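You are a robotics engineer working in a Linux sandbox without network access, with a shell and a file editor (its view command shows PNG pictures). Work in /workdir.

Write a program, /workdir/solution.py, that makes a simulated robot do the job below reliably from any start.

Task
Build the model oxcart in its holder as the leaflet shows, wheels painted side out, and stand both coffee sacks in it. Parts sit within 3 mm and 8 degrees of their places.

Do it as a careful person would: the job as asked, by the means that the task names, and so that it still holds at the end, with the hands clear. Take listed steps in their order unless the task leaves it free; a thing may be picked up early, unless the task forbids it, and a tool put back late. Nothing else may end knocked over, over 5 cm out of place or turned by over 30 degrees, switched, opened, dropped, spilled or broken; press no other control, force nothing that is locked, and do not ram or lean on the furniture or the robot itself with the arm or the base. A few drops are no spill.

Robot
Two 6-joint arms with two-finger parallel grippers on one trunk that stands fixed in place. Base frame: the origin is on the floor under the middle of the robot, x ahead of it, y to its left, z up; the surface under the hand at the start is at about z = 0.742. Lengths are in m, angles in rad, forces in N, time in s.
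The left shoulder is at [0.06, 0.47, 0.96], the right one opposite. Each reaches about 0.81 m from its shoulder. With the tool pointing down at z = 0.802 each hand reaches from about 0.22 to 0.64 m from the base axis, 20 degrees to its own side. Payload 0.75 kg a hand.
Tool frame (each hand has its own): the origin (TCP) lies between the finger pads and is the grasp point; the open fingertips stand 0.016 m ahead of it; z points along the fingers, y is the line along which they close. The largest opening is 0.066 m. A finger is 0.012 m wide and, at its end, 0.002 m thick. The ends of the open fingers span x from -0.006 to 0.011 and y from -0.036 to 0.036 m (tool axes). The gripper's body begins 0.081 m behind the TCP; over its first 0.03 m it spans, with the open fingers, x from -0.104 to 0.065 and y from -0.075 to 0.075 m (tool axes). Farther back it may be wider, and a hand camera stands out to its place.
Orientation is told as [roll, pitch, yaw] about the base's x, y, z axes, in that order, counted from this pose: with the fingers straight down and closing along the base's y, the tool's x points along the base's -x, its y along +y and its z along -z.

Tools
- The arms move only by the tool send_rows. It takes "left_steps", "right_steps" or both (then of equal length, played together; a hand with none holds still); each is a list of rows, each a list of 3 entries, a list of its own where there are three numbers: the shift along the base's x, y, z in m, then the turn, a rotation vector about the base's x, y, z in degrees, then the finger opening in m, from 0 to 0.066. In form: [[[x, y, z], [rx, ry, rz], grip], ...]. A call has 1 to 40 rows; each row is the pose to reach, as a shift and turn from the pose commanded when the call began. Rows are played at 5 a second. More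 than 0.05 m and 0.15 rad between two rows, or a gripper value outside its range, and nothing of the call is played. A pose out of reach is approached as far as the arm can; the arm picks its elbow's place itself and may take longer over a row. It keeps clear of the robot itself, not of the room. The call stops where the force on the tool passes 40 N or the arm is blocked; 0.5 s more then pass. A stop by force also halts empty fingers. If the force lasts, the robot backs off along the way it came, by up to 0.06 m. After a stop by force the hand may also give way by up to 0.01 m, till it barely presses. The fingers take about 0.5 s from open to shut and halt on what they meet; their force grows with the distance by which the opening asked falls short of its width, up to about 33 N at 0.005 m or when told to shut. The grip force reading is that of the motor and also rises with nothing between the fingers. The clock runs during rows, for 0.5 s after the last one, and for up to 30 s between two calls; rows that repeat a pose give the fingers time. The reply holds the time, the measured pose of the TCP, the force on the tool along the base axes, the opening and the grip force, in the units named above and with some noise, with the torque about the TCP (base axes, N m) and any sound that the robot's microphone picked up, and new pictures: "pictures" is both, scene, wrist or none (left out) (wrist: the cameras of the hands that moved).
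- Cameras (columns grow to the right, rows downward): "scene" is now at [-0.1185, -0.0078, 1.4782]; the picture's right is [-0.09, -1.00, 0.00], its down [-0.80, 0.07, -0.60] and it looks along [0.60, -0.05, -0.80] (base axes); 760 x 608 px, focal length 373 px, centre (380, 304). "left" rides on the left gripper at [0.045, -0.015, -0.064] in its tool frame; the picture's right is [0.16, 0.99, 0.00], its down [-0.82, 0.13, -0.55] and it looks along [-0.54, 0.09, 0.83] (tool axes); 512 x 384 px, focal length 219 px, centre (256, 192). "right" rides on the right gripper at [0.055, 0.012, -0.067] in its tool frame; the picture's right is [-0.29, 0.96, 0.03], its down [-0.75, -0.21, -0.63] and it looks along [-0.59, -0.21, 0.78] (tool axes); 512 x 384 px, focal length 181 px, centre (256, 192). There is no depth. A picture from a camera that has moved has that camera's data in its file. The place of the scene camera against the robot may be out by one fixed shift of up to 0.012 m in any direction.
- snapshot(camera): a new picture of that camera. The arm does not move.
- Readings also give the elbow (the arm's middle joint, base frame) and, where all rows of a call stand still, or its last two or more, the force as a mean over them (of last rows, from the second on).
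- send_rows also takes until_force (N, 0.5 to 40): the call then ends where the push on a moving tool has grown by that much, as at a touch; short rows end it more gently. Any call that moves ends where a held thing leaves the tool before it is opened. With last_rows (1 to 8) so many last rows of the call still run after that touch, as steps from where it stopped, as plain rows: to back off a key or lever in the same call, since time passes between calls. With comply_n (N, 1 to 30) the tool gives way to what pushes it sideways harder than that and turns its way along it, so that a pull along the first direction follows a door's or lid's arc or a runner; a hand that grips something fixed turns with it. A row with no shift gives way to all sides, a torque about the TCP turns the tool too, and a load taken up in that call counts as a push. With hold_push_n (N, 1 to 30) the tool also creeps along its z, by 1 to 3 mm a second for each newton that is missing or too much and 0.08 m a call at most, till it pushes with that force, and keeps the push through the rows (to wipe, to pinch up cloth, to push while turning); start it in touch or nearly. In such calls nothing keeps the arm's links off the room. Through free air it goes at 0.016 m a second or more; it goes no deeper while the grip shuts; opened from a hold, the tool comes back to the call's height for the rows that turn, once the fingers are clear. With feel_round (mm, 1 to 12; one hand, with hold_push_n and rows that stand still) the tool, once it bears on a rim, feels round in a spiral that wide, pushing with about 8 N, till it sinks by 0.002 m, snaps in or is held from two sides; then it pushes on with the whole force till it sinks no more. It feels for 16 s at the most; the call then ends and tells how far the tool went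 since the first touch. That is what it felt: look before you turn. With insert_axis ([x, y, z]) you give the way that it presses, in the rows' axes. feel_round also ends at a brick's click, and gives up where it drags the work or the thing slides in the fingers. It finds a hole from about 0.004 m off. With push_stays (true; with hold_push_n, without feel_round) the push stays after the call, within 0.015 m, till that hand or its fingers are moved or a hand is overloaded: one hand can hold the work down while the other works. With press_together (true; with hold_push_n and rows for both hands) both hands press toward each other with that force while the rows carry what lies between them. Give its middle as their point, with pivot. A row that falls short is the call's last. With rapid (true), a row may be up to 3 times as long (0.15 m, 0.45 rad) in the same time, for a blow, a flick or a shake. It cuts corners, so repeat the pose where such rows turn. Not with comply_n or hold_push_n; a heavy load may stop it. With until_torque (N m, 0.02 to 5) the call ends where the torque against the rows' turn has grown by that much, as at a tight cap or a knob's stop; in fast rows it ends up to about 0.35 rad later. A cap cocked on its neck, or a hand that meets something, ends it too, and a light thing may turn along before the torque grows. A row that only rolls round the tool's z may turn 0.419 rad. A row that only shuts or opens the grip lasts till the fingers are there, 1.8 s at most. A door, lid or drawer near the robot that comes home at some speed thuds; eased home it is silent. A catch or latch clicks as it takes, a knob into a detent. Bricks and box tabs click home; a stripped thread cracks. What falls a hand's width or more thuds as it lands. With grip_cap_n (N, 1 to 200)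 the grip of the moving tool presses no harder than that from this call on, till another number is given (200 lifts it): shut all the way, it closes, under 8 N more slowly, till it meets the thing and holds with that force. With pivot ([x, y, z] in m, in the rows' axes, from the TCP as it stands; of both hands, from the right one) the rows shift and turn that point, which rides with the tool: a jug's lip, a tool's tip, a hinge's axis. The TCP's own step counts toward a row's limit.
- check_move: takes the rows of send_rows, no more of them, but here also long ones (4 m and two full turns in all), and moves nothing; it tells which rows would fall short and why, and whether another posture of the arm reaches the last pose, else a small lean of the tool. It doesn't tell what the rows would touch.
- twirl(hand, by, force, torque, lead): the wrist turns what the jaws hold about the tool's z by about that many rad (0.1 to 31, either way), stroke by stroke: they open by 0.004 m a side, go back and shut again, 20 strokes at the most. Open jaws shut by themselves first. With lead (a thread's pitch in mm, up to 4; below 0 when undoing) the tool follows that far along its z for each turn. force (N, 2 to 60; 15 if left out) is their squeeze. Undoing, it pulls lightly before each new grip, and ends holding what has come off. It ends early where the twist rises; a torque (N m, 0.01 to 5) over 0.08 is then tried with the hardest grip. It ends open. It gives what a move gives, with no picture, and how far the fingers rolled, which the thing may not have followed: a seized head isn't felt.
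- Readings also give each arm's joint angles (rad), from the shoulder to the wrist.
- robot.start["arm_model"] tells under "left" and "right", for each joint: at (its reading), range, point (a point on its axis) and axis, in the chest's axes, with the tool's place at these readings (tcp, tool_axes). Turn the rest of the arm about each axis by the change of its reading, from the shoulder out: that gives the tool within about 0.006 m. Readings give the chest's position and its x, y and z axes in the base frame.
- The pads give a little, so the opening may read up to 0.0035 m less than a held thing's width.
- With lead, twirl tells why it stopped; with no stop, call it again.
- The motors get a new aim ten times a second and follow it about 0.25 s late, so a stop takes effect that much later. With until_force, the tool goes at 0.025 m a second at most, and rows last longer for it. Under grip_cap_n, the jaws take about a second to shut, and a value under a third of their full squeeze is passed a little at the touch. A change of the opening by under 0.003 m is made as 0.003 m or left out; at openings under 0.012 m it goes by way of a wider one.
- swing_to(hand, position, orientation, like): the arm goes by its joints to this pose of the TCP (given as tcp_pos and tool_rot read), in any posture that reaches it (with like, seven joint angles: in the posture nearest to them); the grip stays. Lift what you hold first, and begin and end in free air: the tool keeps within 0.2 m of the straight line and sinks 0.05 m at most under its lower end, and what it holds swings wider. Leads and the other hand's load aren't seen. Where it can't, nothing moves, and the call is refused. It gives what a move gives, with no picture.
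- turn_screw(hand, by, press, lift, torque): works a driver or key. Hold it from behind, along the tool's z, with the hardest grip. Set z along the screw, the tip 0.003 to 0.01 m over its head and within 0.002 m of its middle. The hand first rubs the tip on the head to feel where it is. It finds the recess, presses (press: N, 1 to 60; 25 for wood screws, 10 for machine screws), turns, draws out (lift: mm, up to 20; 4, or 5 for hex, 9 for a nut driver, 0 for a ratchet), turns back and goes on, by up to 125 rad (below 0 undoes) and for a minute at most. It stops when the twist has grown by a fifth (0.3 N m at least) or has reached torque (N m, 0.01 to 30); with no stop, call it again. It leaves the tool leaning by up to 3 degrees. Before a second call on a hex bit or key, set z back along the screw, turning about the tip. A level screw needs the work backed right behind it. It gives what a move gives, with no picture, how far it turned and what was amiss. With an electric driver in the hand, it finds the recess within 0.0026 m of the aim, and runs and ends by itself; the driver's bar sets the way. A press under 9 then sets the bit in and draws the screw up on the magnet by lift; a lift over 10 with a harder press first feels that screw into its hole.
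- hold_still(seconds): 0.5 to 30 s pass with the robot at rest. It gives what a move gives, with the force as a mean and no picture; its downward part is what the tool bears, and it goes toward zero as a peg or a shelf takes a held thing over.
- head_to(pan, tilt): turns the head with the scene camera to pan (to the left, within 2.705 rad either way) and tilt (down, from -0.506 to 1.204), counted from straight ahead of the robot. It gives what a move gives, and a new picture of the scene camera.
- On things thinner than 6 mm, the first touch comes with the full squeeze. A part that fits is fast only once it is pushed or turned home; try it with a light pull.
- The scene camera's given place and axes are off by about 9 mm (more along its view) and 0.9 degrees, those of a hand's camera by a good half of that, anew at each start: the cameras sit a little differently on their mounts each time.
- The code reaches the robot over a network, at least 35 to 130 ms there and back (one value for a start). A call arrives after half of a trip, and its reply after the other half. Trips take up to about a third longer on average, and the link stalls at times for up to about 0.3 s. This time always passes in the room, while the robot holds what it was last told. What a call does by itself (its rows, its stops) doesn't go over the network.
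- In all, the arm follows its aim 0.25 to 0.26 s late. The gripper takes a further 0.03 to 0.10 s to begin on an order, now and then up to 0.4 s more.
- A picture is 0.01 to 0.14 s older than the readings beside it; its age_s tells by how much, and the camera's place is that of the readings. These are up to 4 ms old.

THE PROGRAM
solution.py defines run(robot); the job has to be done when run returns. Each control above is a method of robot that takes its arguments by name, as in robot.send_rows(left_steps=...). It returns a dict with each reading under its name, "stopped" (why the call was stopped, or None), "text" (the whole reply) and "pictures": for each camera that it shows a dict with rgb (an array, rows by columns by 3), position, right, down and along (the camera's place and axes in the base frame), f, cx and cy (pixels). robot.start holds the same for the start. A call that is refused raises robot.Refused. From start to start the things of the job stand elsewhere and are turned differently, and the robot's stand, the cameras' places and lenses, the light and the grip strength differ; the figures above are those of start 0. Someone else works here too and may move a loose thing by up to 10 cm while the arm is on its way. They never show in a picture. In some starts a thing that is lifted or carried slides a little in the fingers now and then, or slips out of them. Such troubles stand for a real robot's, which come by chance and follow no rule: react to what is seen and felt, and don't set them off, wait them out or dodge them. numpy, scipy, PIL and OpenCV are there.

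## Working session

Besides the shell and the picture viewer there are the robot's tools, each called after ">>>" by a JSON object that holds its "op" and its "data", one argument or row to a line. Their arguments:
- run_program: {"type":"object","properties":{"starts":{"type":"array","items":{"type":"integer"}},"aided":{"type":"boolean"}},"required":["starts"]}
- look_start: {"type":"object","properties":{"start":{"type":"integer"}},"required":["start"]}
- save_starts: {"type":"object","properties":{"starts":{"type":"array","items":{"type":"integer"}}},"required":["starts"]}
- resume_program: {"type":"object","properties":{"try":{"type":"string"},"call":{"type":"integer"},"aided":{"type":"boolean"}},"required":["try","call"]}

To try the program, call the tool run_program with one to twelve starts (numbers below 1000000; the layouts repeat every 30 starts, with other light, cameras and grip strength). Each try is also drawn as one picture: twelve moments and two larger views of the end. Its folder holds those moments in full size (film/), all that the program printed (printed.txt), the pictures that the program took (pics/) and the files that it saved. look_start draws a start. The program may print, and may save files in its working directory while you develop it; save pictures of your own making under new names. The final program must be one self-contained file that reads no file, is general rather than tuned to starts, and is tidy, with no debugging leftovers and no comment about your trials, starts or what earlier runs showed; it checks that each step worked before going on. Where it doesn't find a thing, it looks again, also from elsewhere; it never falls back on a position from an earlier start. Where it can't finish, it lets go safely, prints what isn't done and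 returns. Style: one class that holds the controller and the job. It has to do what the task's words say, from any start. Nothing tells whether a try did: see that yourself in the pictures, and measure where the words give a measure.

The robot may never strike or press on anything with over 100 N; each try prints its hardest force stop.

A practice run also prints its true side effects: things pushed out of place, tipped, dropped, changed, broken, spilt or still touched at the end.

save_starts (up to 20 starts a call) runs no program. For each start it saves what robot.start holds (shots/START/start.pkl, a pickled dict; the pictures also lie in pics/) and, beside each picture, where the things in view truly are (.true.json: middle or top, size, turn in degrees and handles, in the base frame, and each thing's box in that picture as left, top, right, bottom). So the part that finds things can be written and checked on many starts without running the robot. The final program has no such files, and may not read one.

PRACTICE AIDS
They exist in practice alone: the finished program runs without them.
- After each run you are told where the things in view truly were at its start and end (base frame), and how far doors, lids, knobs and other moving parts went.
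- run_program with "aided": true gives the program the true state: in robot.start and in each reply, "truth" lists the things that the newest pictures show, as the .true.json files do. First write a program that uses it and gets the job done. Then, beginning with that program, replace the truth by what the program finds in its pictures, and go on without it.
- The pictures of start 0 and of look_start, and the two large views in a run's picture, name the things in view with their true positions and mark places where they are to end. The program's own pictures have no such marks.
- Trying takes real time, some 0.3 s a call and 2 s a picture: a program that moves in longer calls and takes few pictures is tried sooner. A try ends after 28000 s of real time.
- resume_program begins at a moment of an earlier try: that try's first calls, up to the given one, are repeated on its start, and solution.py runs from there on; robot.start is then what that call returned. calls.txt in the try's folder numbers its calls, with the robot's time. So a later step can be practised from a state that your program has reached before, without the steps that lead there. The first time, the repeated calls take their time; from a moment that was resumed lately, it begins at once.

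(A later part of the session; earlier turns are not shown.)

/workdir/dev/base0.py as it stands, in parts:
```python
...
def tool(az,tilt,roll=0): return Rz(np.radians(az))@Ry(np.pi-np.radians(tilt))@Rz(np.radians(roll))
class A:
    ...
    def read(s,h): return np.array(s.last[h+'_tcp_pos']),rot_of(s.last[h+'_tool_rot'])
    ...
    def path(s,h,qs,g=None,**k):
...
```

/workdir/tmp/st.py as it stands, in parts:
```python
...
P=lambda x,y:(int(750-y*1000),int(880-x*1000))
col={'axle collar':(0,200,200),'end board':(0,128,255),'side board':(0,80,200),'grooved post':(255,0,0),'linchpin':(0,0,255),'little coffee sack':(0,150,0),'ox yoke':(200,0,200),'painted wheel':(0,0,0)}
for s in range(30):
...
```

```bash
cd /workdir; mkdir -p src; cat > src/10_geom.py <<'E'
"""Builds the model oxcart with two soft arms, guided by model-based vision."""
import itertools
from types import SimpleNamespace as Record

import cv2
import numpy as np
from scipy.spatial import ConvexHull

MM = 0.001
DEG = np.pi / 180
UP = np.array([0.0, 0.0, 1.0])
norm = np.linalg.norm


# ---------------------------------------------------------------- poses

def turn(vector):
    return cv2.Rodrigues(np.array(vector, float))[0]


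def turn_vector(rotation):
    r = rotation
    skew = 0.5 * np.array([r[2, 1] - r[1, 2], r[0, 2] - r[2, 0], r[1, 0] - r[0, 1]])
    sine, cosine = norm(skew), 0.5 * (r[0, 0] + r[1, 1] + r[2, 2] - 1)
    if sine < 1e-6:
        return skew if cosine > 0 else cv2.Rodrigues(r[:3, :3].copy())[0].ravel()
    return skew * np.arctan2(sine, cosine) / sine


def rx(angle):
    return turn([angle, 0, 0])


def ry(angle):
    return turn([0, angle, 0])


def rz(angle):
    return turn([0, 0, angle])


def pose(rotation=None, place=(0, 0, 0)):
    result = np.eye(4)
    if rotation is not None:
        result[:3, :3] = rotation
    result[:3, 3] = place
    return result


def shift(vector):
    return pose(place=vector)


def inverse(frame):
    back = frame[:3, :3].T
    return pose(back, -back @ frame[:3, 3])


def nudged(frame, twist):
    """The frame shifted by twist[:3] and turned about its own origin by twist[3:]."""
    return pose(turn(twist[3:]) @ frame[:3, :3], frame[:3, 3] + twist[:3])


def twist_between(start, end):
    return np.r_[end[:3, 3] - start[:3, 3], turn_vector(end[:3, :3] @ start[:3, :3].T)]


def apply(frame, points):
    return np.asarray(points, float) @ frame[:3, :3].T + frame[:3, 3]


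def unit(vector):
    return vector / (norm(vector, axis=-1, keepdims=True) + 1e-12)


def wrap(angle, period=2 * np.pi):
    return (angle + period / 2) % period - period / 2


def bearing(vector):
    return np.arctan2(vector[1], vector[0])


def angle_between(a, b):
    return np.arccos(np.clip(unit(a) @ unit(b), -1, 1))


def aim(heading, lean, roll=0.0):
    """Tool axes with the fingers leaning from straight down toward a heading."""
    return rz(heading) @ ry(np.pi - lean) @ rz(roll)

E
cat > src/20_solids.py <<'E'

# ---------------------------------------------------------------- shapes (in mm)

def ring(radius, z=0.0, count=24, x=0.0, y=0.0):
    a = (np.arange(count) + 0.5) * 2 * np.pi / count
    return np.c_[x + radius * np.cos(a), y + radius * np.sin(a), np.full(count, z)]


def box(xs, ys, zs):
    spans = [(-s, s) if np.isscalar(s) else s for s in (xs, ys, zs)]
    return np.array(list(itertools.product(*spans)), float)


def lathe(profile, count=24):
    return np.vstack([ring(radius, z, count) for radius, z in profile])


def slab(outline, half):
    return np.array([(x, y, z) for x, z in outline for y in (-half, half)], float)


def hull(points):
    """The bounding planes of a convex solid, and its edges with their two face normals."""
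    mesh = ConvexHull(points)
    planes, edges = mesh.equations, []
    for face, neighbours in enumerate(mesh.neighbors):
        for corner, other in enumerate(neighbours):
            if other > face and planes[face, :3] @ planes[other, :3] < 0.99999:
                a, b = points[np.delete(mesh.simplices[face], corner)]
                edges.append((a, b, planes[face, :3], planes[other, :3]))
    return np.unique(planes.round(5), axis=0), edges


def make_shape(solids, marks=(), spacing=1.0):
    """A model made of painted convex solids and of outlines drawn on their faces.

    A mark is (outline, face normal, paint inside), counter-clockwise about the normal.
    """
    hulls = [hull(points) for points, _ in solids]
    rows = []

    def sample(a, b, first, second, outward, kind, paint, owner):
        length = norm(b - a)
        count = max(1, round(length / spacing))
        shared = np.r_[(b - a) / length, first, second, outward, length / count, kind, PAINTS.index(paint), owner]
        rows.append(np.c_[a + np.outer((np.arange(count) + 0.5) / count, b - a), np.tile(shared, (count, 1))])

    for owner, ((_, paint), (_, edges)) in enumerate(zip(solids, hulls)):
        for a, b, first, second in edges:
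            sample(a, b, first, second, unit(first + second), CREASE if first @ second < 0.6 else SMOOTH, paint, owner)
    for outline, normal, paint in marks:
        for a, b in zip(outline, np.roll(outline, -1, axis=0)):
            sample(a, b, normal, normal, unit(np.cross(b - a, normal)), MARK, paint, -1)
    rows = np.vstack(rows)
    planes = np.vstack([h[0] for h in hulls])
    firsts = np.cumsum([0] + [len(h[0]) for h in hulls[:-1]])
    outside = np.maximum.reduceat(rows[:, :3] @ planes[:, :3].T + planes[:, 3], firsts, axis=1)
    owner = rows[:, 18].astype(int)
    outside[np.arange(len(rows)), owner] = 1
    rows = rows[(outside.min(axis=1) > 0.05) | (owner < 0)]
    corners = np.vstack([points for points, _ in solids])
    middle = (corners.min(axis=0) + corners.max(axis=0)) / 2
    return Record(solids=solids, planes=planes, firsts=firsts, middle=middle, corners=corners,
                  radius=norm(corners - middle, axis=1).max(), at=rows[:, :3], along=rows[:, 3:6],
                  first=rows[:, 6:9], second=rows[:, 9:12], outward=rows[:, 12:15], length=rows[:, 15],
                  kind=rows[:, 16].astype(int), paint=rows[:, 17].astype(int),
                  rank=np.arange(len(rows)) * 0.6180339887 % 1)


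def distance_to(shape, points):
    """A lower bound of the points' distance from the shape, negative inside."""
    reach = points @ shape.planes[:, :3].T + shape.planes[:, 3]
    return np.maximum.reduceat(reach, shape.firsts, axis=1).min(axis=1)


def hidden_by(shape, eye, points, swell=0.0):
    """Which points the shape hides from the eye."""
    rays = points - eye
    nearest = np.clip(rays @ (shape.middle - eye) / (rays * rays).sum(axis=1), 0, 1)
    result = norm(eye + rays * nearest[:, None] - shape.middle, axis=1) < shape.radius + swell
    if result.any():
        height = (shape.planes[:, :3] @ eye + shape.planes[:, 3] - swell).astype(np.float32)
        slope = (rays[result] @ shape.planes[:, :3].T + 1e-9).astype(np.float32)
        crossing = -height / slope
        enter = np.maximum.reduceat(np.where(slope < 0, crossing, 0), shape.firsts, axis=1)
        leave = np.minimum.reduceat(np.where(slope > 0, crossing, 1), shape.firsts, axis=1)
        result[result] = ((enter < np.minimum(leave, 1)) & (leave > 0)).any(axis=1)
    return result


SMOOTH, CREASE, MARK = range(3)
COLOURS = {"plain": (120, 120, 120), "black": (35, 35, 33), "hole": (60, 30, 15), "orange": (205, 100, 25),
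           "blue": (40, 65, 130), "yellow": (210, 165, 35), "red": (165, 45, 30), "brass": (140, 105, 25),
           "pale": (185, 135, 65), "brown": (105, 62, 45), "burlap": (135, 108, 58), "white": (210, 205, 190)}
PAINTS = list(COLOURS)

E
cat > dev/shapes_p.py <<'E'
# parametric shapes for measuring
PAR=dict(
cart=dict(L=70,W=48,T=12,sx=59,sy=37,so=4.3,pe=-194,pw=6.5,pt=-14,pb=-25,ph=-177,pr=2.3,ah=92,ar=5.5,at=101,ch=3,cr=4,ac=-24,hr=2.2,bx=10.4,by=52.5,bb=-33,px=62,pm=-170,py=38,pz=-75,s1=-68,s2=-156,s3=27.3,sr=4,ux=48,ui=12,uy=28.5,vx=-142,vm=-162,vy=10.5,H=81),
wheel=dict(R=55,t=8,hr=11,ht=24,br=6,y1=51,y2=36,b1=36,b2=27,b3=19,rr=54),
collar=dict(R=11,t=9,br=6),
pin=dict(hr=6,h1=10,tr=3.5,h=14,sr=1.7,sl=20,tl=3,tp=.7),
post=dict(w=8,h=55,gd=4,gw=3,tw=4,tl=10,fr=5,f0=3.5,f1=5,f2=12),
side=dict(L=55.3,t=2.5,h=46,H=57,m=54.3),end=dict(L=33.3,t=2.5,h=46,H=57,m=54.3),
yoke=dict(L=66,w=7.5,cw=8,nx=7,nz=6,cx=12,cz=18,x1=15,x2=25,x3=42,x4=52,a1=9,e=14,e2=17,H=22,hr=2.3),
sack=dict(r0=18,r1=21.5,z1=12,r2=21,z2=40,r3=16,z3=52,r4=7,z4=61,r5=10,H=71),
block=dict(L=95,W=50,H=24,hy=-25,hx=45,hr=2.3),rack=dict(L=85,W=42,H=18,sw=3.2),
finger=dict(ax=5,az=16,bx=-2,bz=14.1,by=0,ay=0,th=2,cx=16.8,cy=4.9,cz=-38.5,dy=22.4,ex=-28,ey=7,ez=-51,jx=22.3,jy=6,oy=25,j1=-44,j2=-54,hz=-59.3,mx=-21,mz=-59))
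def cart(p):
    s=[(box(p.L,p.W,(-p.T,0)),'orange'),(box((p.pe,-50),p.pw,(p.pb,p.pt)),'orange'),(box(p.bx,p.by,(p.bb,-p.T)),'orange'),
       (lathe([(p.cr,-p.at),(p.ar,p.ch-p.at),(p.ar,p.at-p.ch),(p.cr,p.at)])@rx(np.pi/2).T+[0,0,p.ac],'pale'),
       (box((p.pm,p.px),p.py,(-p.H,p.pz)),'brown'),(box((p.ui,p.ux),p.uy,(p.pz,-p.T)),'brown'),(box((-p.ux,-p.ui),p.uy,(p.pz,-p.T)),'brown'),(box((p.vm,p.vx),p.vy,(p.pz,p.pb)),'brown')]
    m=[(ring(p.so*2**.5,0,4,x,y),UP,'hole') for x in(-p.sx,p.sx) for y in(-p.sy,p.sy)]+[(ring(p.pr,p.pt,12,p.ph),UP,'hole')]
    for y in(-p.ah,p.ah):
        r=ring(p.hr,0,12,0,y);r[:,2]=p.ac+np.sqrt(p.ar**2-r[:,0]**2);m.append((r,UP,'hole'))
    m+=[(ring(p.sr,p.pz+.3,12,x,y),UP,'white') for x in(p.s1,p.s2) for y in(-p.s3,p.s3)]
    return make_shape(s,m)
def star(r1,r2,z,ph=0):
    a=(np.arange(32)+ph)*np.pi/16;r=np.tile([r1,r2],16);return np.c_[r*np.cos(a),r*np.sin(a),np.full(32,z)]
def wheel(p):
    d=[np.array([[r*np.cos(a),r*np.sin(a),p.t] for r,a in((p.b3,0),(p.b2,-np.pi/16),(p.b1,0),(p.b2,np.pi/16))])@rz((2*k+1)*np.pi/16).T for k in range(16)]
    return make_shape([(lathe([(p.R,0),(p.R,p.t)],64),'black'),(lathe([(p.hr,p.t),(p.hr,p.ht)]),'blue')],[(ring(p.br,p.ht),UP,'hole'),(star(p.y1,p.y2,p.t),UP,'yellow')]+[(x,UP,'blue') for x in d])
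def collar(p): return make_shape([(lathe([(p.R,0),(p.R,p.t)]),'yellow')],[(ring(p.br,p.t),UP,'hole'),(ring(p.br,0)[::-1],-UP,'hole')])
def pin(p): return make_shape([(lathe([(p.hr,0),(p.hr,p.h1),(p.tr,p.h)]),'red'),(lathe([(p.tp,-p.sl),(p.sr,p.tl-p.sl),(p.sr,0)],16),'brass')])
def post(p):
    w,c,g,z=p.w,p.w-p.gd,p.gw,(0,p.h)
    return make_shape([(box((-w,c),(-w,c),z),'blue'),(box((c,w),(-w,-g),z),'blue'),(box((-w,-g),(c,w),z),'blue'),(box((g,w),(g,w),z),'blue'),(np.vstack([box(p.tw,p.tw,(1-p.tl,0)),box(p.tw-1,p.tw-1,(-p.tl,0))]),'pale'),(lathe([(p.f0,p.h),(p.fr,p.h+p.f1),(.5,p.h+p.f2)],16),'yellow')])
def side(p): return make_shape([(slab([(-p.L,0),(p.L,0)]+[(p.L*u,np.interp(u*u,[0,.25,1],[p.H,p.m,p.h])) for u in np.linspace(-1,1,9)],p.t),'orange')])
end=side
def yoke(p):
    s=[(box(p.cx,p.cw,(p.nz,p.cz)),'red')]
    for k in(-1,1):
        for o in([(p.nx,0),(p.x1,0),(p.x2,p.a1),(p.x2,p.H),(p.cx,p.cz),(p.nx,p.nz)],[(p.x2,p.a1),(p.x3,p.a1),(p.x3,p.H),(p.x2,p.H)],[(p.x3,p.a1),(p.x4,0),(p.L,0),(p.L,p.e),(p.x4+4,p.e2),(p.x3,p.H)]):
            s.append((slab(o,p.w)*[k,1,1],'red'))
    return make_shape(s,[(ring(p.hr,p.cz,12),UP,'hole')])
def sack(p): return make_shape([(lathe([(p.r0,0),(p.r1,p.z1),(p.r2,p.z2),(p.r3,p.z3),(p.r4,p.z4)]),'burlap'),(lathe([(p.r4,p.z4),(p.r5,p.H)]),'burlap')])
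def block(p): return make_shape([(box(p.L,p.W,(0,p.H)),'pale')],[(ring(p.hr,p.H,12,x,p.hy),UP,'hole') for x in(-p.hx,0,p.hx)])
def rack(p): return make_shape([(box(p.W,p.L,(0,p.H)),'plain')])
def finger(p):
    w=np.array([(p.ax,p.ay,p.az),(p.bx,p.by,p.bz),(p.ax,p.ay+p.th,p.az),(p.bx,p.by+p.th,p.bz),(p.cx,p.cy,p.cz),(p.cx,p.dy,p.cz),(p.ex,p.ey,p.ez),(p.ex,p.oy,p.ez)])
    b=np.array([(x,y,z) for x,z in((p.cx,p.cz),(p.jx-.6,p.j1),(p.jx+.3,(p.j1+p.j2)/2),(p.jx-.6,p.j2),(p.cx,p.hz),(0,-50)) for y in(p.jy,p.oy)])
    return make_shape([(w,'black'),(b,'black'),(box((p.mx,p.cx),(7,p.oy),(-82,-50)),'black')])
def build(n,**k): return globals()[n](Record(**{**PAR[n],**k}))
E
cat > src/30_vision.py <<'E'

# ---------------------------------------------------------------- matching models to pictures

def chroma(colours):
    colours = np.asarray(colours, np.float32) + 6
    return colours / colours.sum(axis=-1, keepdims=True)


def likeness(colours, paint):
    """How well colours (..., 3) agree with a paint, allowing for shade and sheen."""
    hue = chroma(paint) - 1 / 3
    depth = norm(hue, axis=-1)
    seen = chroma(colours) - 1 / 3
    along = (seen * hue).sum(axis=-1) / (depth + 1e-6)
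    across = np.maximum((seen * seen).sum(axis=-1) - along ** 2, 0)
    return np.exp(-0.5 * (across / 0.06 ** 2 + (along - depth) ** 2 / (0.04 + 0.25 * depth) ** 2))


def project(view, points):
    """Pixels of points that are given in the camera's axes."""
    return points[..., :2] / np.maximum(points[..., 2:], 1e-4) * view.f + view.centre


def look_up(image, pixels):
    pixels = np.ascontiguousarray(pixels, np.float32)
    return cv2.remap(image, pixels, None, cv2.INTER_LINEAR, borderMode=cv2.BORDER_REPLICATE)


def visible_edges(view, shape, placed, screens, pitch=2.0, most=450):
    """Samples of the shape's edges that show in the view; placed maps mm to camera axes."""
    eye = np.linalg.inv(placed)[:3, 3]
    sight = unit(eye - shape.at)
    first, second = (sight * shape.first).sum(axis=1), (sight * shape.second).sum(axis=1)
    outline = first * second < 0
    index = np.flatnonzero(outline | ((shape.kind != SMOOTH) & (np.minimum(first, second) > 0.12)))
    at, along = apply(placed, shape.at[index]), shape.along[index] @ placed[:3, :3].T
    pixel = project(view, at)
    span = norm(project(view, at + along) - pixel, axis=1) * shape.length[index]
    span *= (at[:, 2] > 0.01) & (pixel > 4).all(axis=1) & (pixel < np.array(view.rgb.shape[1::-1]) - 5).all(axis=1)
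    index = index[shape.rank[index] * max(pitch, span.sum() / most) < span]
    lifted = shape.at[index] + 0.3 * unit(shape.first[index] + shape.second[index])
    keep = ~hidden_by(shape, eye, lifted)
    for other, other_placed, swell in screens:
        back = np.linalg.inv(other_placed)
        keep[keep] = ~hidden_by(other, back[:3, 3], apply(back @ placed, lifted[keep]), swell)
    index = index[keep]
    at = apply(placed, shape.at[index])
    plane = np.cross(at, shape.along[index] @ placed[:3, :3].T)
    plane *= (np.sign((plane * (shape.outward[index] @ placed[:3, :3].T)).sum(axis=1))
              / norm(plane[:, :2], axis=1))[:, None]
    lever = (plane * view.f / at[:, 2:])[:, :, None] * np.c_[shape.at[index], np.ones(len(index))][:, None, :]
    return Record(index=index, pixel=project(view, at), normal=plane[:, :2], lever=lever.reshape(-1, 12),
                  paint=shape.paint[index], crease=(shape.kind[index] == CREASE) & ~outline[index])


def find_steps(view, edges, reach, masked):
    """Rates each place across each edge sample as the true edge, and keeps the best few."""
    offsets = np.arange(-reach - 2, reach + 2.1, 0.5)
    pixels = edges.pixel[:, None] + edges.normal[:, None] * offsets[:, None]
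    sideways = edges.normal[:, None, ::-1] * [0.8, -0.8]
    colour = sum(look_up(view.rgb, pixels + k * sideways) for k in (-1, 0, 1)) / 3
    inner, outer = colour[:, 1:-7], colour[:, 7:-1]
    change = colour[:, 6:-2] - colour[:, 2:-6]
    change = change - 0.4 * change.mean(axis=2, keepdims=True)
    contrast = norm(change, axis=2)
    floor = 3 + 0.04 * (inner + outer).mean(axis=2)
    paint = view.palette[edges.paint][:, None]
    inside, outside = likeness(inner, paint), likeness(outer, paint)
    fits = np.where(edges.crease[:, None], 0.1 + 0.6 * np.sqrt(inside * outside),
                    0.1 + 0.5 * inside + 0.5 * np.clip(2 * (inside - outside), -0.1, 0.8))
    darker = np.clip(0.3 + 3 * np.log((outer.max(axis=2) + 8) / (inner.max(axis=2) + 8)), 0.03, 1)
    fits = np.where(np.isin(edges.paint, (PAINTS.index("hole"), PAINTS.index("black")))[:, None]
                    & ~edges.crease[:, None], darker, fits)
    fits[edges.paint == PAINTS.index("plain")] = 0.6
    rating = fits * contrast ** 2 / (contrast ** 2 + floor ** 2)
    if masked:
        rating *= look_up(view.clear, pixels[:, 4:-4])
    before, here, after = contrast[:, :-2], contrast[:, 1:-1], contrast[:, 2:]
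    rating = rating[:, 1:-1] * ((here >= before) & (here > after))
    place = offsets[5:-5] + 0.25 * np.clip((after - before) / (2 * here - before - after + 1e-6), -1, 1)
    best = np.argsort(-rating, axis=1)[:, :3 + int(reach) // 4]
    edges.place, edges.rating = np.take_along_axis(place, best, 1), np.take_along_axis(rating, best, 1)


def support(place, rating, moved, blur):
    """How well the found steps back each edge sample when it is moved by so many pixels."""
    return rating * np.exp(-0.5 * ((place - moved[:, None]) / blur) ** 2)


def settle_fit(slopes, place, rating, weight, origin, step, blurs):
    """Iterates soft matches and least squares under a unit prior about -origin."""
    for blur in blurs:
        moved = slopes @ step
        share = support(place, rating, moved, blur)
        share /= share.sum(axis=1, keepdims=True) + 0.15
        trust = weight / max(blur * 0.6, 0.4) ** 2
        information = slopes.T @ (slopes * (trust * share.sum(axis=1))[:, None]) + np.eye(len(step))
        step = np.linalg.solve(information, slopes.T @ (trust * (share * place).sum(axis=1)) - origin)
    merit = weight @ np.log(1 + support(place, rating, slopes @ step, 0.8).max(axis=1) / 0.15)
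    return merit - 0.25 * ((origin + step) ** 2).sum(), step, information


def likely_steps(slopes, place, rating, weight, rng, count=3000):
    """The best few of many draws from the prior, taken along the ways that move the picture most."""
    _, strength, ways = np.linalg.svd(slopes * np.sqrt(weight / weight.sum())[:, None], full_matrices=False)
    ways = ways[:max(1, min(4, (strength > 1.2).sum()))]
    blur = np.clip(strength[0] / 4, 1.5, 3)
    reach = int(np.abs(place).max()) + 6
    grid = np.arange(-reach, reach + 1, dtype=np.float32)
    table = (rating[:, :, None] * np.exp(-0.5 * ((place[:, :, None] - grid) / blur) ** 2)).max(axis=1)
    draws = rng.normal(size=(count, len(ways))) * 1.2
    moved = np.clip(np.rint(draws @ (ways @ slopes.T)).astype(int) + reach, 0, 2 * reach)
    merit = table[np.arange(len(table)), moved] @ weight - 0.1 * (draws ** 2).sum(axis=1)
    steps = []
    for _ in range(6):
        best = merit.argmax()
        steps.append(draws[best] @ ways)
        merit[norm((draws - draws[best]) * strength[:len(ways)], axis=1) < 1.5 * blur] = -np.inf
    return steps


def fit_models(sights, place_all, mean, covariance, rounds=3):
    """Finds the unknowns that lay the models on the pictures.

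    place_all(values) gives each sight's model-to-camera matrix. Returns the values and their
    covariance, and notes on each sight how much of it shows and how well it agrees.
    """
    spread, axes = np.linalg.eigh(covariance)
    root = axes * np.sqrt(np.maximum(spread, 1e-16))
    placed = place_all(mean)
    change = np.stack([(place_all(mean + 1e-5 * e) - placed)[:, :3].reshape(-1, 12) / 1e-5
                       for e in np.eye(len(mean))], axis=2) @ root
    state, information = np.zeros(len(mean)), np.eye(len(mean))
    rng = np.random.default_rng(0)
    for stage in range(rounds):
        shown = []
        for sight, matrix, slope in zip(sights, place_all(mean + root @ state), change):
            edges = visible_edges(sight.view, sight.shape, matrix, sight.screens(mean + root @ state))
            sight.edges, sight.count, sight.score = edges, len(edges.index), 0.0
            if sight.count >= 6:
                edges.slopes = edges.lever @ slope
                doubt = np.percentile(norm(edges.slopes, axis=1), 80)
                find_steps(sight.view, edges, int(np.clip(3 * doubt + 2, 4, (45, 8, 4)[min(stage, 2)])), sight.masked)
                edges.weight = np.full(sight.count, sight.weight / (2 + sight.count / 60))
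                shown.append(sight)
        if not shown:
            return mean, covariance
        data = [np.concatenate([getattr(s.edges, name) for s in shown]) for name in ("slopes", "place", "rating", "weight")]
        starts = [np.zeros(len(mean))]
        if stage == 0 and np.percentile(norm(data[0], axis=1), 90) > 1.5:
            starts += likely_steps(*data, rng)
        blurs = ((3, 2.2, 1.6, 1.2, 0.9, 0.8), (1.6, 1.2, 0.9, 0.7), (0.8, 0.65, 0.6))[min(stage, 2)]
        _, step, information = max((settle_fit(*data, state, start, blurs) for start in starts), key=lambda r: r[0])
        state = state + step
        for sight in shown:
            edges = sight.edges
            edges.backing = support(edges.place, edges.rating, edges.slopes @ step, 0.9).max(axis=1)
            sight.score = np.minimum(edges.backing / 0.4, 1).mean()
    return mean + root @ state, root @ np.linalg.solve(information, root.T)

E
cat > dev/off.py <<'E'
import os;os.environ['OPENBLAS_NUM_THREADS']='1'
import sys,pickle,glob,time,json
for f in('src/10_geom.py','src/20_solids.py','src/30_vision.py','dev/shapes_p.py'): exec(compile(open('/workdir/'+f).read(),f,'exec'))
if os.path.exists('/workdir/dev/par.json'):
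    for k,v in json.load(open('/workdir/dev/par.json')).items(): PAR[k].update({a:b for a,b in v.items() if a in PAR[k]})
np.set_printoptions(precision=3,suppress=True,linewidth=200)
from scipy.spatial.transform import Rotation as Rot
R0=np.diag([-1.,1,-1])
def mkview(r,h):
    p=r['pictures'][h];v=Record(hand=h,rgb=p['rgb'].astype('f4'),f=p['f'],centre=np.array([p['cx'],p['cy']])-.5,palette=np.array(list(COLOURS.values()),'f4'),clear=np.ones(p['rgb'].shape[:2],'f4'))
    U,_,Vt=np.linalg.svd(np.array([p['right'],p['down'],p['along']]).T);v.read=pose(U@Vt,p['position'])
    if h!='scene':
        v.tool=pose(Rot.from_euler('xyz',r[h+'_tool_rot']).as_matrix()@R0,r[h+'_tcp_pos']);v.mount=inverse(v.tool)@v.read;v.gap=r[h+'_finger_gap']
        v.q=np.delete(r[h+'_joint angles'],2)*([-1,1,1,-1,1,-1] if h=='left' else 1);v.qcmd=r.get('qcmd',{}).get(h)
    return v
S=lambda s:np.diag([s*MM]*3+[1])
def fplace(mount,gap,k): return inverse(mount)@shift([0,k*gap/2,0])@np.diag([MM,k*MM,MM,1])
def draw(view,sights,sc=2,crop=None,flip=True):
    im=cv2.resize((255*(np.clip(view.rgb,0,255)/255)**.75).astype('u1')[:,:,::-1],None,fx=sc,fy=sc,interpolation=cv2.INTER_CUBIC)
    for s in sights:
        if s.view is not view or s.count<6: continue
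        for p,b in zip(s.edges.pixel,s.edges.backing): cv2.circle(im,tuple(np.rint(((p+.5)*sc-.5)*8).astype(int).tolist()),8 if sc>1.5 else 4,(0,255,0) if b>.2 else (255,0,255),-1,cv2.LINE_AA,3)
    if crop is not None:
        c,w,h=crop;im=cv2.getRectSubPix(im,(w,h),tuple(float(x) for x in np.rint(c*sc)+.5))
    return im[::-1,::-1].copy() if view.hand!='scene' and flip else im
def sheet(ims,cols,name='tmp/m.png'):
    h=max(i.shape[0] for i in ims);w=max(i.shape[1] for i in ims)
    ims=[cv2.copyMakeBorder(i,0,h-i.shape[0],0,w-i.shape[1],0) for i in ims]
    while len(ims)%cols: ims.append(np.zeros_like(ims[0]))
    cv2.imwrite('/workdir/'+name,np.vstack([np.hstack(ims[i:i+cols]) for i in range(0,len(ims),cols)]))
def shape_slopes(name,keys):
    """3D displacement of every sample per mm of each parameter"""
    from scipy.spatial import cKDTree
    a=build(name);out=[]
    key=lambda s:np.c_[s.at,s.outward*6,np.abs(s.along)*6,s.kind*3,s.paint*3]
    for k in keys:
        b=build(name,**{k:PAR[name][k]+.02});i=cKDTree(key(b)).query(key(a))[1];d=b.at[i]-a.at
        d-=b.along[i]*(d*b.along[i]).sum(1)[:,None];d/=.02;d[norm(d,axis=1)>3]=0;out.append(d)
    return np.stack(out,2)
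def save_par(): json.dump({k:{a:round(float(b),2) for a,b in v.items()} for k,v in PAR.items()},open('/workdir/dev/par.json','w'))
E
cat > tmp/f2.py <<'E'
exec(open('dev/off.py').read())
V=[mkview(pickle.load(open(f'shots/{s}/start.pkl','rb')),h) for s in range(30) for h in('left','right')]
G=[[v] for v in V]
G[24]+=[mkview(pickle.load(open(f'runs/006_start12/r00{i}.pkl','rb')),'left') for i in(1,2,3,5,6)]
keys=[k for k in PAR['finger'] if k not in('mz',)]
for it in range(4):
    sh=build('finger');D=shape_slopes('finger',keys);H=np.eye(len(keys))/4;g=np.zeros(len(keys));X=[];SS=[];t=time.time()
    for vs in G:
        ss=[Record(view=v,shape=sh,k=k,screens=lambda x,v=v,k=k:[(sh,fplace(nudged(vs[0].mount,x),v.gap,-k),.3)],masked=False,weight=1) for v in vs for k in(1,-1)]
        pl=lambda x:np.array([fplace(nudged(vs[0].mount,x),s.view.gap,s.k) for s in ss])
        x,C=fit_models(ss,pl,np.zeros(6),np.diag([.007]*3+[.008]*3)**2,5);X.append(np.r_[x*1000,np.mean([s.score for s in ss])]);SS.append(ss)
        if X[-1][6]<.5: continue
        A=[];b=[];P=pl(x);ch=np.stack([(pl(x+1e-5*e)-P)[:,:3].reshape(-1,12)/1e-5 for e in np.eye(6)],2)
        for s,M,c in zip(ss,P,ch):
            e=s.edges;w=support(e.place,e.rating,0*e.weight,.8);w/=w.sum(1,keepdims=True)+.15;r=(w*e.place).sum(1)/(w.sum(1)+1e-9);w=np.sqrt(w.sum(1)*e.weight)/.4
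            A.append(np.c_[e.lever@c,np.einsum('ni,nik->nk',e.lever[:,3::4]@M[:3,:3],D[e.index])]*w[:,None]);b.append(r*w)
        pr=1/np.array([.005]*3+[.006]*3);A.append(np.c_[np.diag(pr),np.zeros((6,len(keys)))]);b.append(-x*pr)
        A=np.vstack(A);b=np.concatenate(b);Q=np.linalg.qr(A[:,:6])[0];B=A[:,6:]-Q@(Q.T@A[:,6:]);H+=B.T@B;g+=B.T@b
    X=np.array(X);print(time.time()-t,X.mean(0),X.std(0),np.sort(X[:,6])[:6]);d=np.linalg.solve(H,g)
    for k,x in zip(keys,d): PAR['finger'][k]+=x
print({k:round(float(v),1) for k,v in PAR['finger'].items()});print(X[24],X[25],X[0],X[1]);save_par()
sheet([draw(SS[i][j].view,SS[i],1.2)[:330] for i,j in((0,0),(1,0),(24,4),(24,8),(25,0),(int(X[:,6].argmin()),0))],3)
E
python3 tmp/f2.py
```

```text
8.88838529586792 [-0.822  0.24  -6.209 -0.793 11.25  -1.192  0.469] [4.314 3.124 4.741 7.067 5.613 6.546 0.038] [0.358 0.385 0.412 0.415 0.416 0.418]
8.045711040496826 [-0.767  0.285 -5.611 -0.381  3.288 -1.055  0.478] [4.314 3.063 4.742 6.178 5.344 6.005 0.038] [0.367 0.406 0.418 0.419 0.423 0.426]
8.130546569824219 [-0.813  0.495 -5.131  0.065  0.837  0.281  0.495] [4.255 3.193 4.841 6.285 5.08  8.065 0.037] [0.407 0.431 0.434 0.434 0.445 0.446]
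8.311171531677246 [-0.827  0.604 -5.078  0.684 -0.161  0.91   0.511] [4.25  3.103 4.993 7.313 4.831 8.255 0.044] [0.433 0.443 0.447 0.452 0.454 0.456]
{'ax': 5.0, 'az': 13.8, 'bx': -4.5, 'bz': 12.5, 'by': 0.2, 'ay': 0.4, 'th': 1.4, 'cx': 16.2, 'cy': 4.7, 'cz': -38.6, 'dy': 23.4, 'ex': -26.0, 'ey': 5.8, 'ez': -51.7, 'jx': 21.9, 'jy': 5.7, 'oy': 24.8, 'j1': -43.8, 'j2': -54.2, 'hz': -59.1, 'mx': -20.9, 'mz': -59.0}
[  4.916  -1.613 -22.511  -5.22    2.736  -1.512   0.433] [-2.139  0.931 -7.693 -0.804 -0.366  0.624  0.575] [-1.967 -2.909 -4.829 -1.868 -5.121  4.256  0.539] [-11.268  -1.448   6.482   0.846  -8.543   3.221   0.563]
```

View /workdir/tmp/m.png

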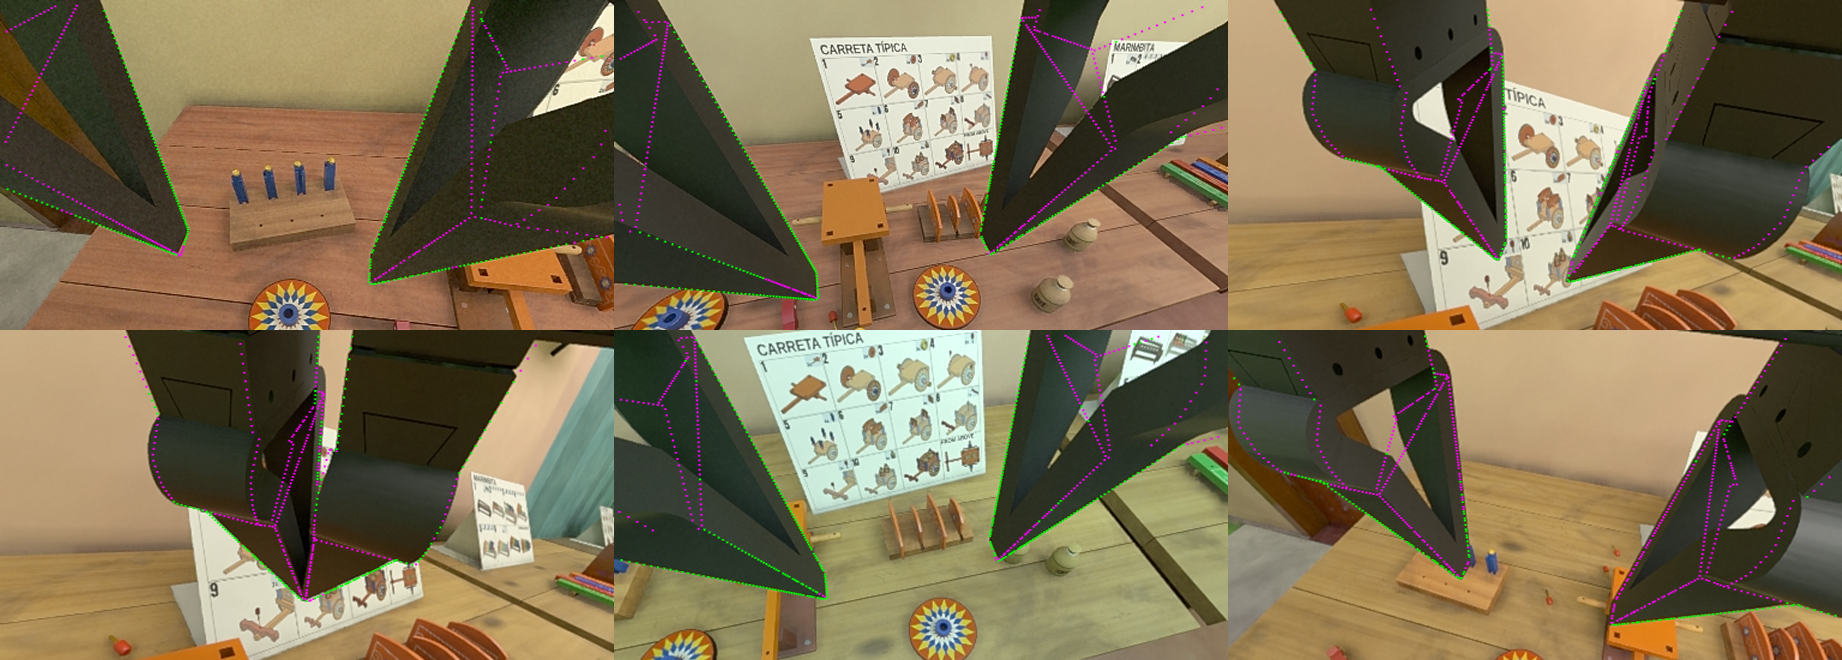

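```bash
cd /workdir; python3 - <<'E'
s=open('src/30_vision.py').read()
s=s.replace("(at[:, 2] > 0.01)","(at[:, 2] > 0.04)")
open('src/30_vision.py','w').write(s)
s=open('src/20_solids.py').read()
s=s.replace("""            sample(a, b, first, second, unit(first + second), CREASE if first @ second < 0.6 else SMOOTH, paint, owner)""","""            kind = CREASE if first @ second < 0.6 and paint != "black" else SMOOTH
            sample(a, b, first, second, unit(first + second), kind, paint, owner)""")
open('src/20_solids.py','w').write(s)
E
sed -i 's/if X\[-1\]\[6\]<.5/if X[-1][6]<.6/' tmp/f2.py; python3 tmp/f2.py
cat > dev/bundle.py <<'E'
exec(open('/workdir/dev/off.py').read())
NM={'painted wheel':'wheel','axle collar':'collar','grooved post':'post','linchpin':'pin','side board':'side','end board':'end','ox yoke':'yoke','little coffee sack':'sack'}
def finger_mask(v,sh,mount):
    m=np.zeros(v.rgb.shape[:2],'u1')
    for k in(1,-1):
        for pts,_ in sh.solids:
            c=apply(fplace(mount,v.gap,k),pts);c[:,2]=np.maximum(c[:,2],.004)
            cv2.fillConvexPoly(m,cv2.convexHull(np.rint(project(v,c)).astype('i4')),1)
    v.clear=1-cv2.dilate(m,np.ones((5,5),'u1')).astype('f4')
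def load(run,start,s,zt,cart,nmax,extra=()):
    W=Record(s=s,views=[],bodies=[],zt=zt)
    for i in range(nmax):
        r=pickle.load(open(f'{run}/r{i:03d}.pkl','rb'))
        for h in r['pictures']:
            if h!='scene' : v=mkview(r,h);v.n=i;W.views.append(v)
    sh=build('finger')
    for h in('left','right'):
        vs=[v for v in W.views if v.hand==h]
        ss=[Record(view=v,shape=sh,k=k,screens=lambda x:[],masked=False,weight=1) for v in vs[:4] for k in(1,-1)]
        x,C=fit_models(ss,lambda x:np.array([fplace(nudged(vs[0].mount,x),s.view.gap,s.k) for s in ss]),np.zeros(6),np.diag([.007]*3+[.008]*3)**2,5);print(h,x*1000,ss[0].score)
        m=nudged(vs[0].mount,x)
        for v in vs: v.mount=m;v.cam=v.cam0=v.tool@m;finger_mask(v,sh,m);v.ok=False
    W.bodies.append(Record(kind='cart',T=pose(rz(cart[2]),[*cart[:2],zt+.081*s]),sig=np.array([10,10,.3,2,2,30])*MM))
    for t in json.load(open(f'shots/{start}/pics/000_scene.true.json'))['things']+list(extra):
        k=NM[t['name']];R=rz(t['yaw']*DEG);p=np.r_[t['centre'][:2],zt+{'post':.024,'side':.008,'end':.008,'pin':.006}.get(k,0)*s];sig=np.array([.3,.3,.1,2,2,6])*MM
        if k=='pin': R=R@ry(np.pi/2);p+=R[:,2]*.003;sig=np.array([2,2,.3,50,50,100])*MM
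        if k=='wheel': sig[5]=.1
        if k in('post','side','end'): sig[3:5]=.015;sig[:2]=.0006
        W.bodies.append(Record(kind=k,T=pose(R,p),sig=sig,truth=t))
    for b in W.bodies: b.T0=b.T.copy()
    return W
def sights_of(W,v,SH,kinds,cam):
    out=[]
    for b in W.bodies:
        if b.kind not in kinds: continue
        c=apply(inverse(v.cam),b.T[:3,3])
        if norm(c)>(.6 if b.kind in('cart','wheel') else .3) or (b.kind!='cart' and (c[2]<.03 or np.abs(c[:2]/c[2]).max()>1.6)): continue
        out.append(Record(view=v,body=b,shape=SH[b.kind],masked=True,weight=1,screens=lambda x,b=b:[(SH[o.kind],inverse(cam(x))@o.T@S(W.s),1) for o in W.bodies if o is not b and o.kind not in('block','rack')]))
    return out
def track(W,SH,kinds,wide):
    for v in W.views:
        w=wide and not v.ok;base=v.cam
        cam=lambda x:base@pose(turn(x[3:]),x[:3]-np.cross(x[3:],[0,0,.09]))
        v.ss=sights_of(W,v,SH,kinds,cam)
        if not v.ss: v.ok=False;continue
        x,C=fit_models(v.ss,lambda x:np.array([inverse(cam(x))@s.body.T@S(W.s) for s in v.ss]),np.zeros(6),np.diag([.006]*3+[.03]*3 if w else [.002]*3+[.008]*3)**2,4)
        v.ss=[s for s in v.ss if s.count>=6]
        for s in v.ss:
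            c=look_up(v.clear,s.edges.pixel[None])[0]>.5;s.n=c.sum();s.q=np.minimum(s.edges.backing/.4,1)[c].mean() if s.n else 0
        v.q_=sum(s.q*s.n for s in v.ss)/(1+sum(s.n for s in v.ss));v.ok=v.q_>.3
        if v.ok: v.cam=cam(x)
def bundle(Ws,SH,free):
    keys=[(n,k) for n in free for k in free[n]];D={n:shape_slopes(n,free[n]) for n in free};nk=len(keys)
    N=nk+sum(1+6*len(W.bodies) for W in Ws);H=np.zeros((N,N));g=np.zeros(N);H[range(nk),range(nk)]=1;o=nk
    for W in Ws:
        W.o=o;H[o,o]+=1/.002**2;g[o]+=(W.s0-W.s)/.002**2
        for i,b in enumerate(W.bodies):
            b.o=j=o+1+6*i;H[j:j+6,j:j+6]+=np.diag(b.sig**-2.);g[j:j+6]+=twist_between(b.T,b.T0)/b.sig**2
        o+=1+6*len(W.bodies)
        for v in W.views:
            if not v.ok: continue
            A=[];B=[];R=[]
            for s in v.ss:
                if s.q<.2: continue
                e=s.edges;b=s.body;f=lambda x:(inverse(nudged(v.cam,x[:6]))@nudged(b.T,x[6:12])@S(W.s+x[12]))[:3].ravel();M=f(np.zeros(13))
                J=e.lever@np.stack([(f(1e-6*u)-M)/1e-6 for u in np.eye(13)],1)
                w=support(e.place,e.rating,0*e.weight,BL);w/=w.sum(1,keepdims=True)+.15;r=(w*e.place).sum(1)/(w.sum(1)+1e-9);w=np.sqrt(w.sum(1)*e.weight)/.4
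                F=np.zeros((len(r),N));F[:,b.o:b.o+6]=J[:,6:12];F[:,W.o]=J[:,12]
                if b.kind in free: j=keys.index((b.kind,free[b.kind][0]));F[:,j:j+len(free[b.kind])]=np.einsum('ni,nik->nk',e.lever[:,3::4]@M.reshape(3,4)[:,:3],D[b.kind][e.index])
                A.append(J[:,:6]*w[:,None]);B.append(F*w[:,None]);R.append(r*w)
            if not A: continue
            A=np.vstack(A);B=np.vstack(B);R=np.concatenate(R);v.info=A.T@A;Q=np.linalg.qr(A)[0];B-=Q@(Q.T@B);H+=B.T@B;g+=B.T@R
    d=np.linalg.solve(H,g)
    for (n,k),x in zip(keys,d): PAR[n][k]+=x
    for W in Ws:
        W.s+=d[W.o]
        for b in W.bodies: b.T=nudged(b.T,d[b.o:b.o+6])
BL=1.5
def pp(*ns):
    for n in ns: print(n,' '.join(f'{k}={v:.1f}' for k,v in PAR[n].items()))
def store(Ws):
    for W in Ws:
        for v in W.views: v.ss=[];v.rgb=v.rgb.astype('u1');v.clear=v.clear.astype('u1')
    pickle.dump(Ws,open('/workdir/tmp/Ws.pkl','wb'));save_par()
def restore():
    Ws=pickle.load(open('/workdir/tmp/Ws.pkl','rb'))
    for W in Ws:
        for v in W.views: v.rgb=v.rgb.astype('f4');v.clear=v.clear.astype('f4')
    return Ws
E
cat > tmp/b1.py <<'E'
exec(open('dev/bundle.py').read())
sk=lambda x,y:dict(name='little coffee sack',centre=[x,y],yaw=0)
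Ws=[load('runs/009_start12',12,.971,.7478,(.512,.11,.02),71,[sk(.399,-.365),sk(.44,-.293)]),load('runs/009_start0',0,1.037,.7423,(.52,-.035,-.08),66,[sk(.328,-.315)])]
for W in Ws: W.s0=W.s
for it in range(5):
    SH={k:build(k) for k in PAR};t=time.time()
    for W in Ws: track(W,SH,['cart'],True);print(sum(v.ok for v in W.views),W.bodies[0].T[:3,3],time.time()-t)
    bundle(Ws,SH,{'cart':[k for k in PAR['cart'] if k not in('L','H')]})
pp('cart')
for W in Ws: print([(v.n,round(float(v.q_),2)) for v in W.views])
sheet([draw(v,v.ss,1.2) for W in Ws for v in W.views if v.n in(5,12,45)],3)
store(Ws)
E
python3 tmp/b1.py
```

```text
6.5256187915802 [-0.862  0.408 -5.261  0.71   0.157 -0.301  0.755] [4.34  2.972 4.836 7.028 4.832 6.053 0.075] [0.556 0.637 0.648 0.658 0.675 0.675]
6.472868204116821 [-0.913  0.434 -5.078  0.891 -0.594 -0.108  0.757] [4.328 2.986 4.829 6.585 4.831 5.735 0.075] [0.565 0.646 0.656 0.665 0.672 0.677]
6.2052648067474365 [-0.939  0.47  -4.917  1.08  -0.808  0.178  0.761] [4.327 2.997 4.78  6.178 4.903 5.568 0.076] [0.574 0.641 0.646 0.657 0.667 0.676]
6.413295745849609 [-0.919  0.458 -4.768  1.037 -1.217  0.072  0.766] [4.332 3.013 4.761 6.085 4.732 5.573 0.076] [0.585 0.651 0.658 0.661 0.669 0.683]
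{'ax': 5.6, 'az': 12.8, 'bx': -4.0, 'bz': 12.3, 'by': -0.2, 'ay': 0.0, 'th': 1.6, 'cx': 16.3, 'cy': 4.7, 'cz': -39.0, 'dy': 23.8, 'ex': -26.1, 'ey': 5.8, 'ez': -51.7, 'jx': 22.0, 'jy': 5.6, 'oy': 24.9, 'j1': -43.9, 'j2': -54.2, 'hz': -59.0, 'mx': -19.9, 'mz': -59.0}
[  5.156  -1.79  -20.799  -7.969  -9.592  -3.822   0.585] [-2.246  0.804 -6.822 -1.15  -3.433  0.225  0.834] [-2.093 -2.565 -4.569  0.316 -3.78   5.461  0.922] [-11.44   -1.597   6.724   1.446  -8.197   3.004   0.849]
left [ -0.616  -2.353  -6.591  -7.24   -3.776 -13.487] 0.6556652457991787
right [-2.279  1.062 -6.614  0.864 -3.223  1.928] 0.8737716024465908
left [-2.116 -2.669 -4.402 -0.822 -3.416  4.77 ] 0.9194256874775941
right [-11.369  -1.583   6.813   2.192  -8.882   2.765] 0.967540540766641
59 [0.512 0.11  0.826] 4.964395523071289
58 [ 0.52  -0.035  0.826] 9.903000116348267
59 [0.512 0.11  0.826] 3.186753511428833
58 [ 0.52  -0.035  0.826] 6.676116943359375
59 [0.512 0.11  0.826] 3.32332181930542
58 [ 0.52  -0.035  0.826] 7.002272844314575
59 [0.512 0.11  0.826] 4.166072368621826
59 [ 0.52  -0.035  0.826] 8.333213806152344
59 [0.512 0.11  0.826] 4.189694881439209
59 [ 0.52  -0.035  0.826] 8.420095682144165
cart L=70.0 W=48.6 T=13.2 sx=58.4 sy=37.1 so=4.3 pe=-194.8 pw=6.8 pt=-13.8 pb=-25.1 ph=-177.5 pr=2.3 ah=92.1 ar=5.2 at=101.3 ch=3.0 cr=4.3 ac=-24.5 hr=2.0 bx=10.5 by=52.1 bb=-33.5 px=62.5 pm=-170.0 py=38.3 pz=-76.1 s1=-67.7 s2=-156.1 s3=27.4 sr=3.7 ux=48.4 ui=11.3 uy=29.0 vx=-141.8 vm=-160.7 vy=11.2 H=81.0
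[(0, 0.84), (0, 0.85), (2, 0.92), (3, 0.92), (4, 0.93), (5, 0.92), (6, 0.92), (7, 0.91), (8, 0.88), (9, 0.9), (10, 0.93), (11, 0.89), (12, 0.9), (13, 0.89), (14, 0.95), (15, 0.86), (16, 0.9), (17, 0.85), (18, 0.92), (19, 0.9), (20, 0.89), (21, 0.88), (22, 0.93), (23, 0.91), (24, 0.73), (25, 0.0), (26, 0.0), (27, 0.0), (28, 0.48), (29, 0.79), (30, 0.78), (31, 0.0), (32, 0.78), (33, 0.84), (34, 0.77), (35, 0.77), (36, 0.82), (37, 0.0), (38, 0.85), (39, 0.7), (40, 0.93), (41, 0.91), (42, 0.9), (43, 0.91), (44, 0.87), (45, 0.87), (46, 0.9), (47, 0.91), (48, 0.91), (49, 0.88), (50, 0.88), (51, 0.87), (52, 0.93), (53, 0.89), (54, 0.9), (55, 0.9), (56, 0.89), (57, 0.9), (58, 0.93), (59, 0.9), (60, 0.9), (61, 0.87), (62, 0.0), (63, 0.0), (64, 0.0), (65, 0.91), (66, 0.0), (67, 0.89), (68, 0.0), (69, 0.0), (70, 0.0)]
[(0, 0.89), (0, 0.88), (2, 0.68), (3, 0.7), (4, 0.58), (5, 0.37), (6, 0.39), (7, 0.85), (8, 0.86), (9, 0.9), (10, 0.35), (11, 0.86), (12, 0.43), (13, 0.94), (14, 0.49), (15, 0.47), (16, 0.93), (17, 0.9), (18, 0.31), (19, 0.86), (20, 0.42), (21, 0.91), (22, 0.94), (23, 0.91), (24, 0.0), (25, 0.0), (26, 0.0), (27, 0.68), (28, 0.56), (29, 0.46), (30, 0.25), (31, 0.0), (32, 0.0), (33, 0.51), (34, 0.0), (35, 0.57), (36, 0.94), (37, 0.95), (38, 0.97), (39, 0.59), (40, 0.55), (41, 0.92), (42, 0.9), (43, 0.9), (44, 0.93), (45, 0.9), (46, 0.98), (47, 0.94), (48, 0.91), (49, 0.5), (50, 0.96), (51, 0.94), (52, 0.93), (53, 0.61), (54, 0.93), (55, 0.94), (56, 0.92), (57, 0.62), (58, 0.48), (59, 0.45), (60, 0.63), (61, 0.45), (62, 0.68), (63, 0.85), (64, 0.55), (65, 0.58)]
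```

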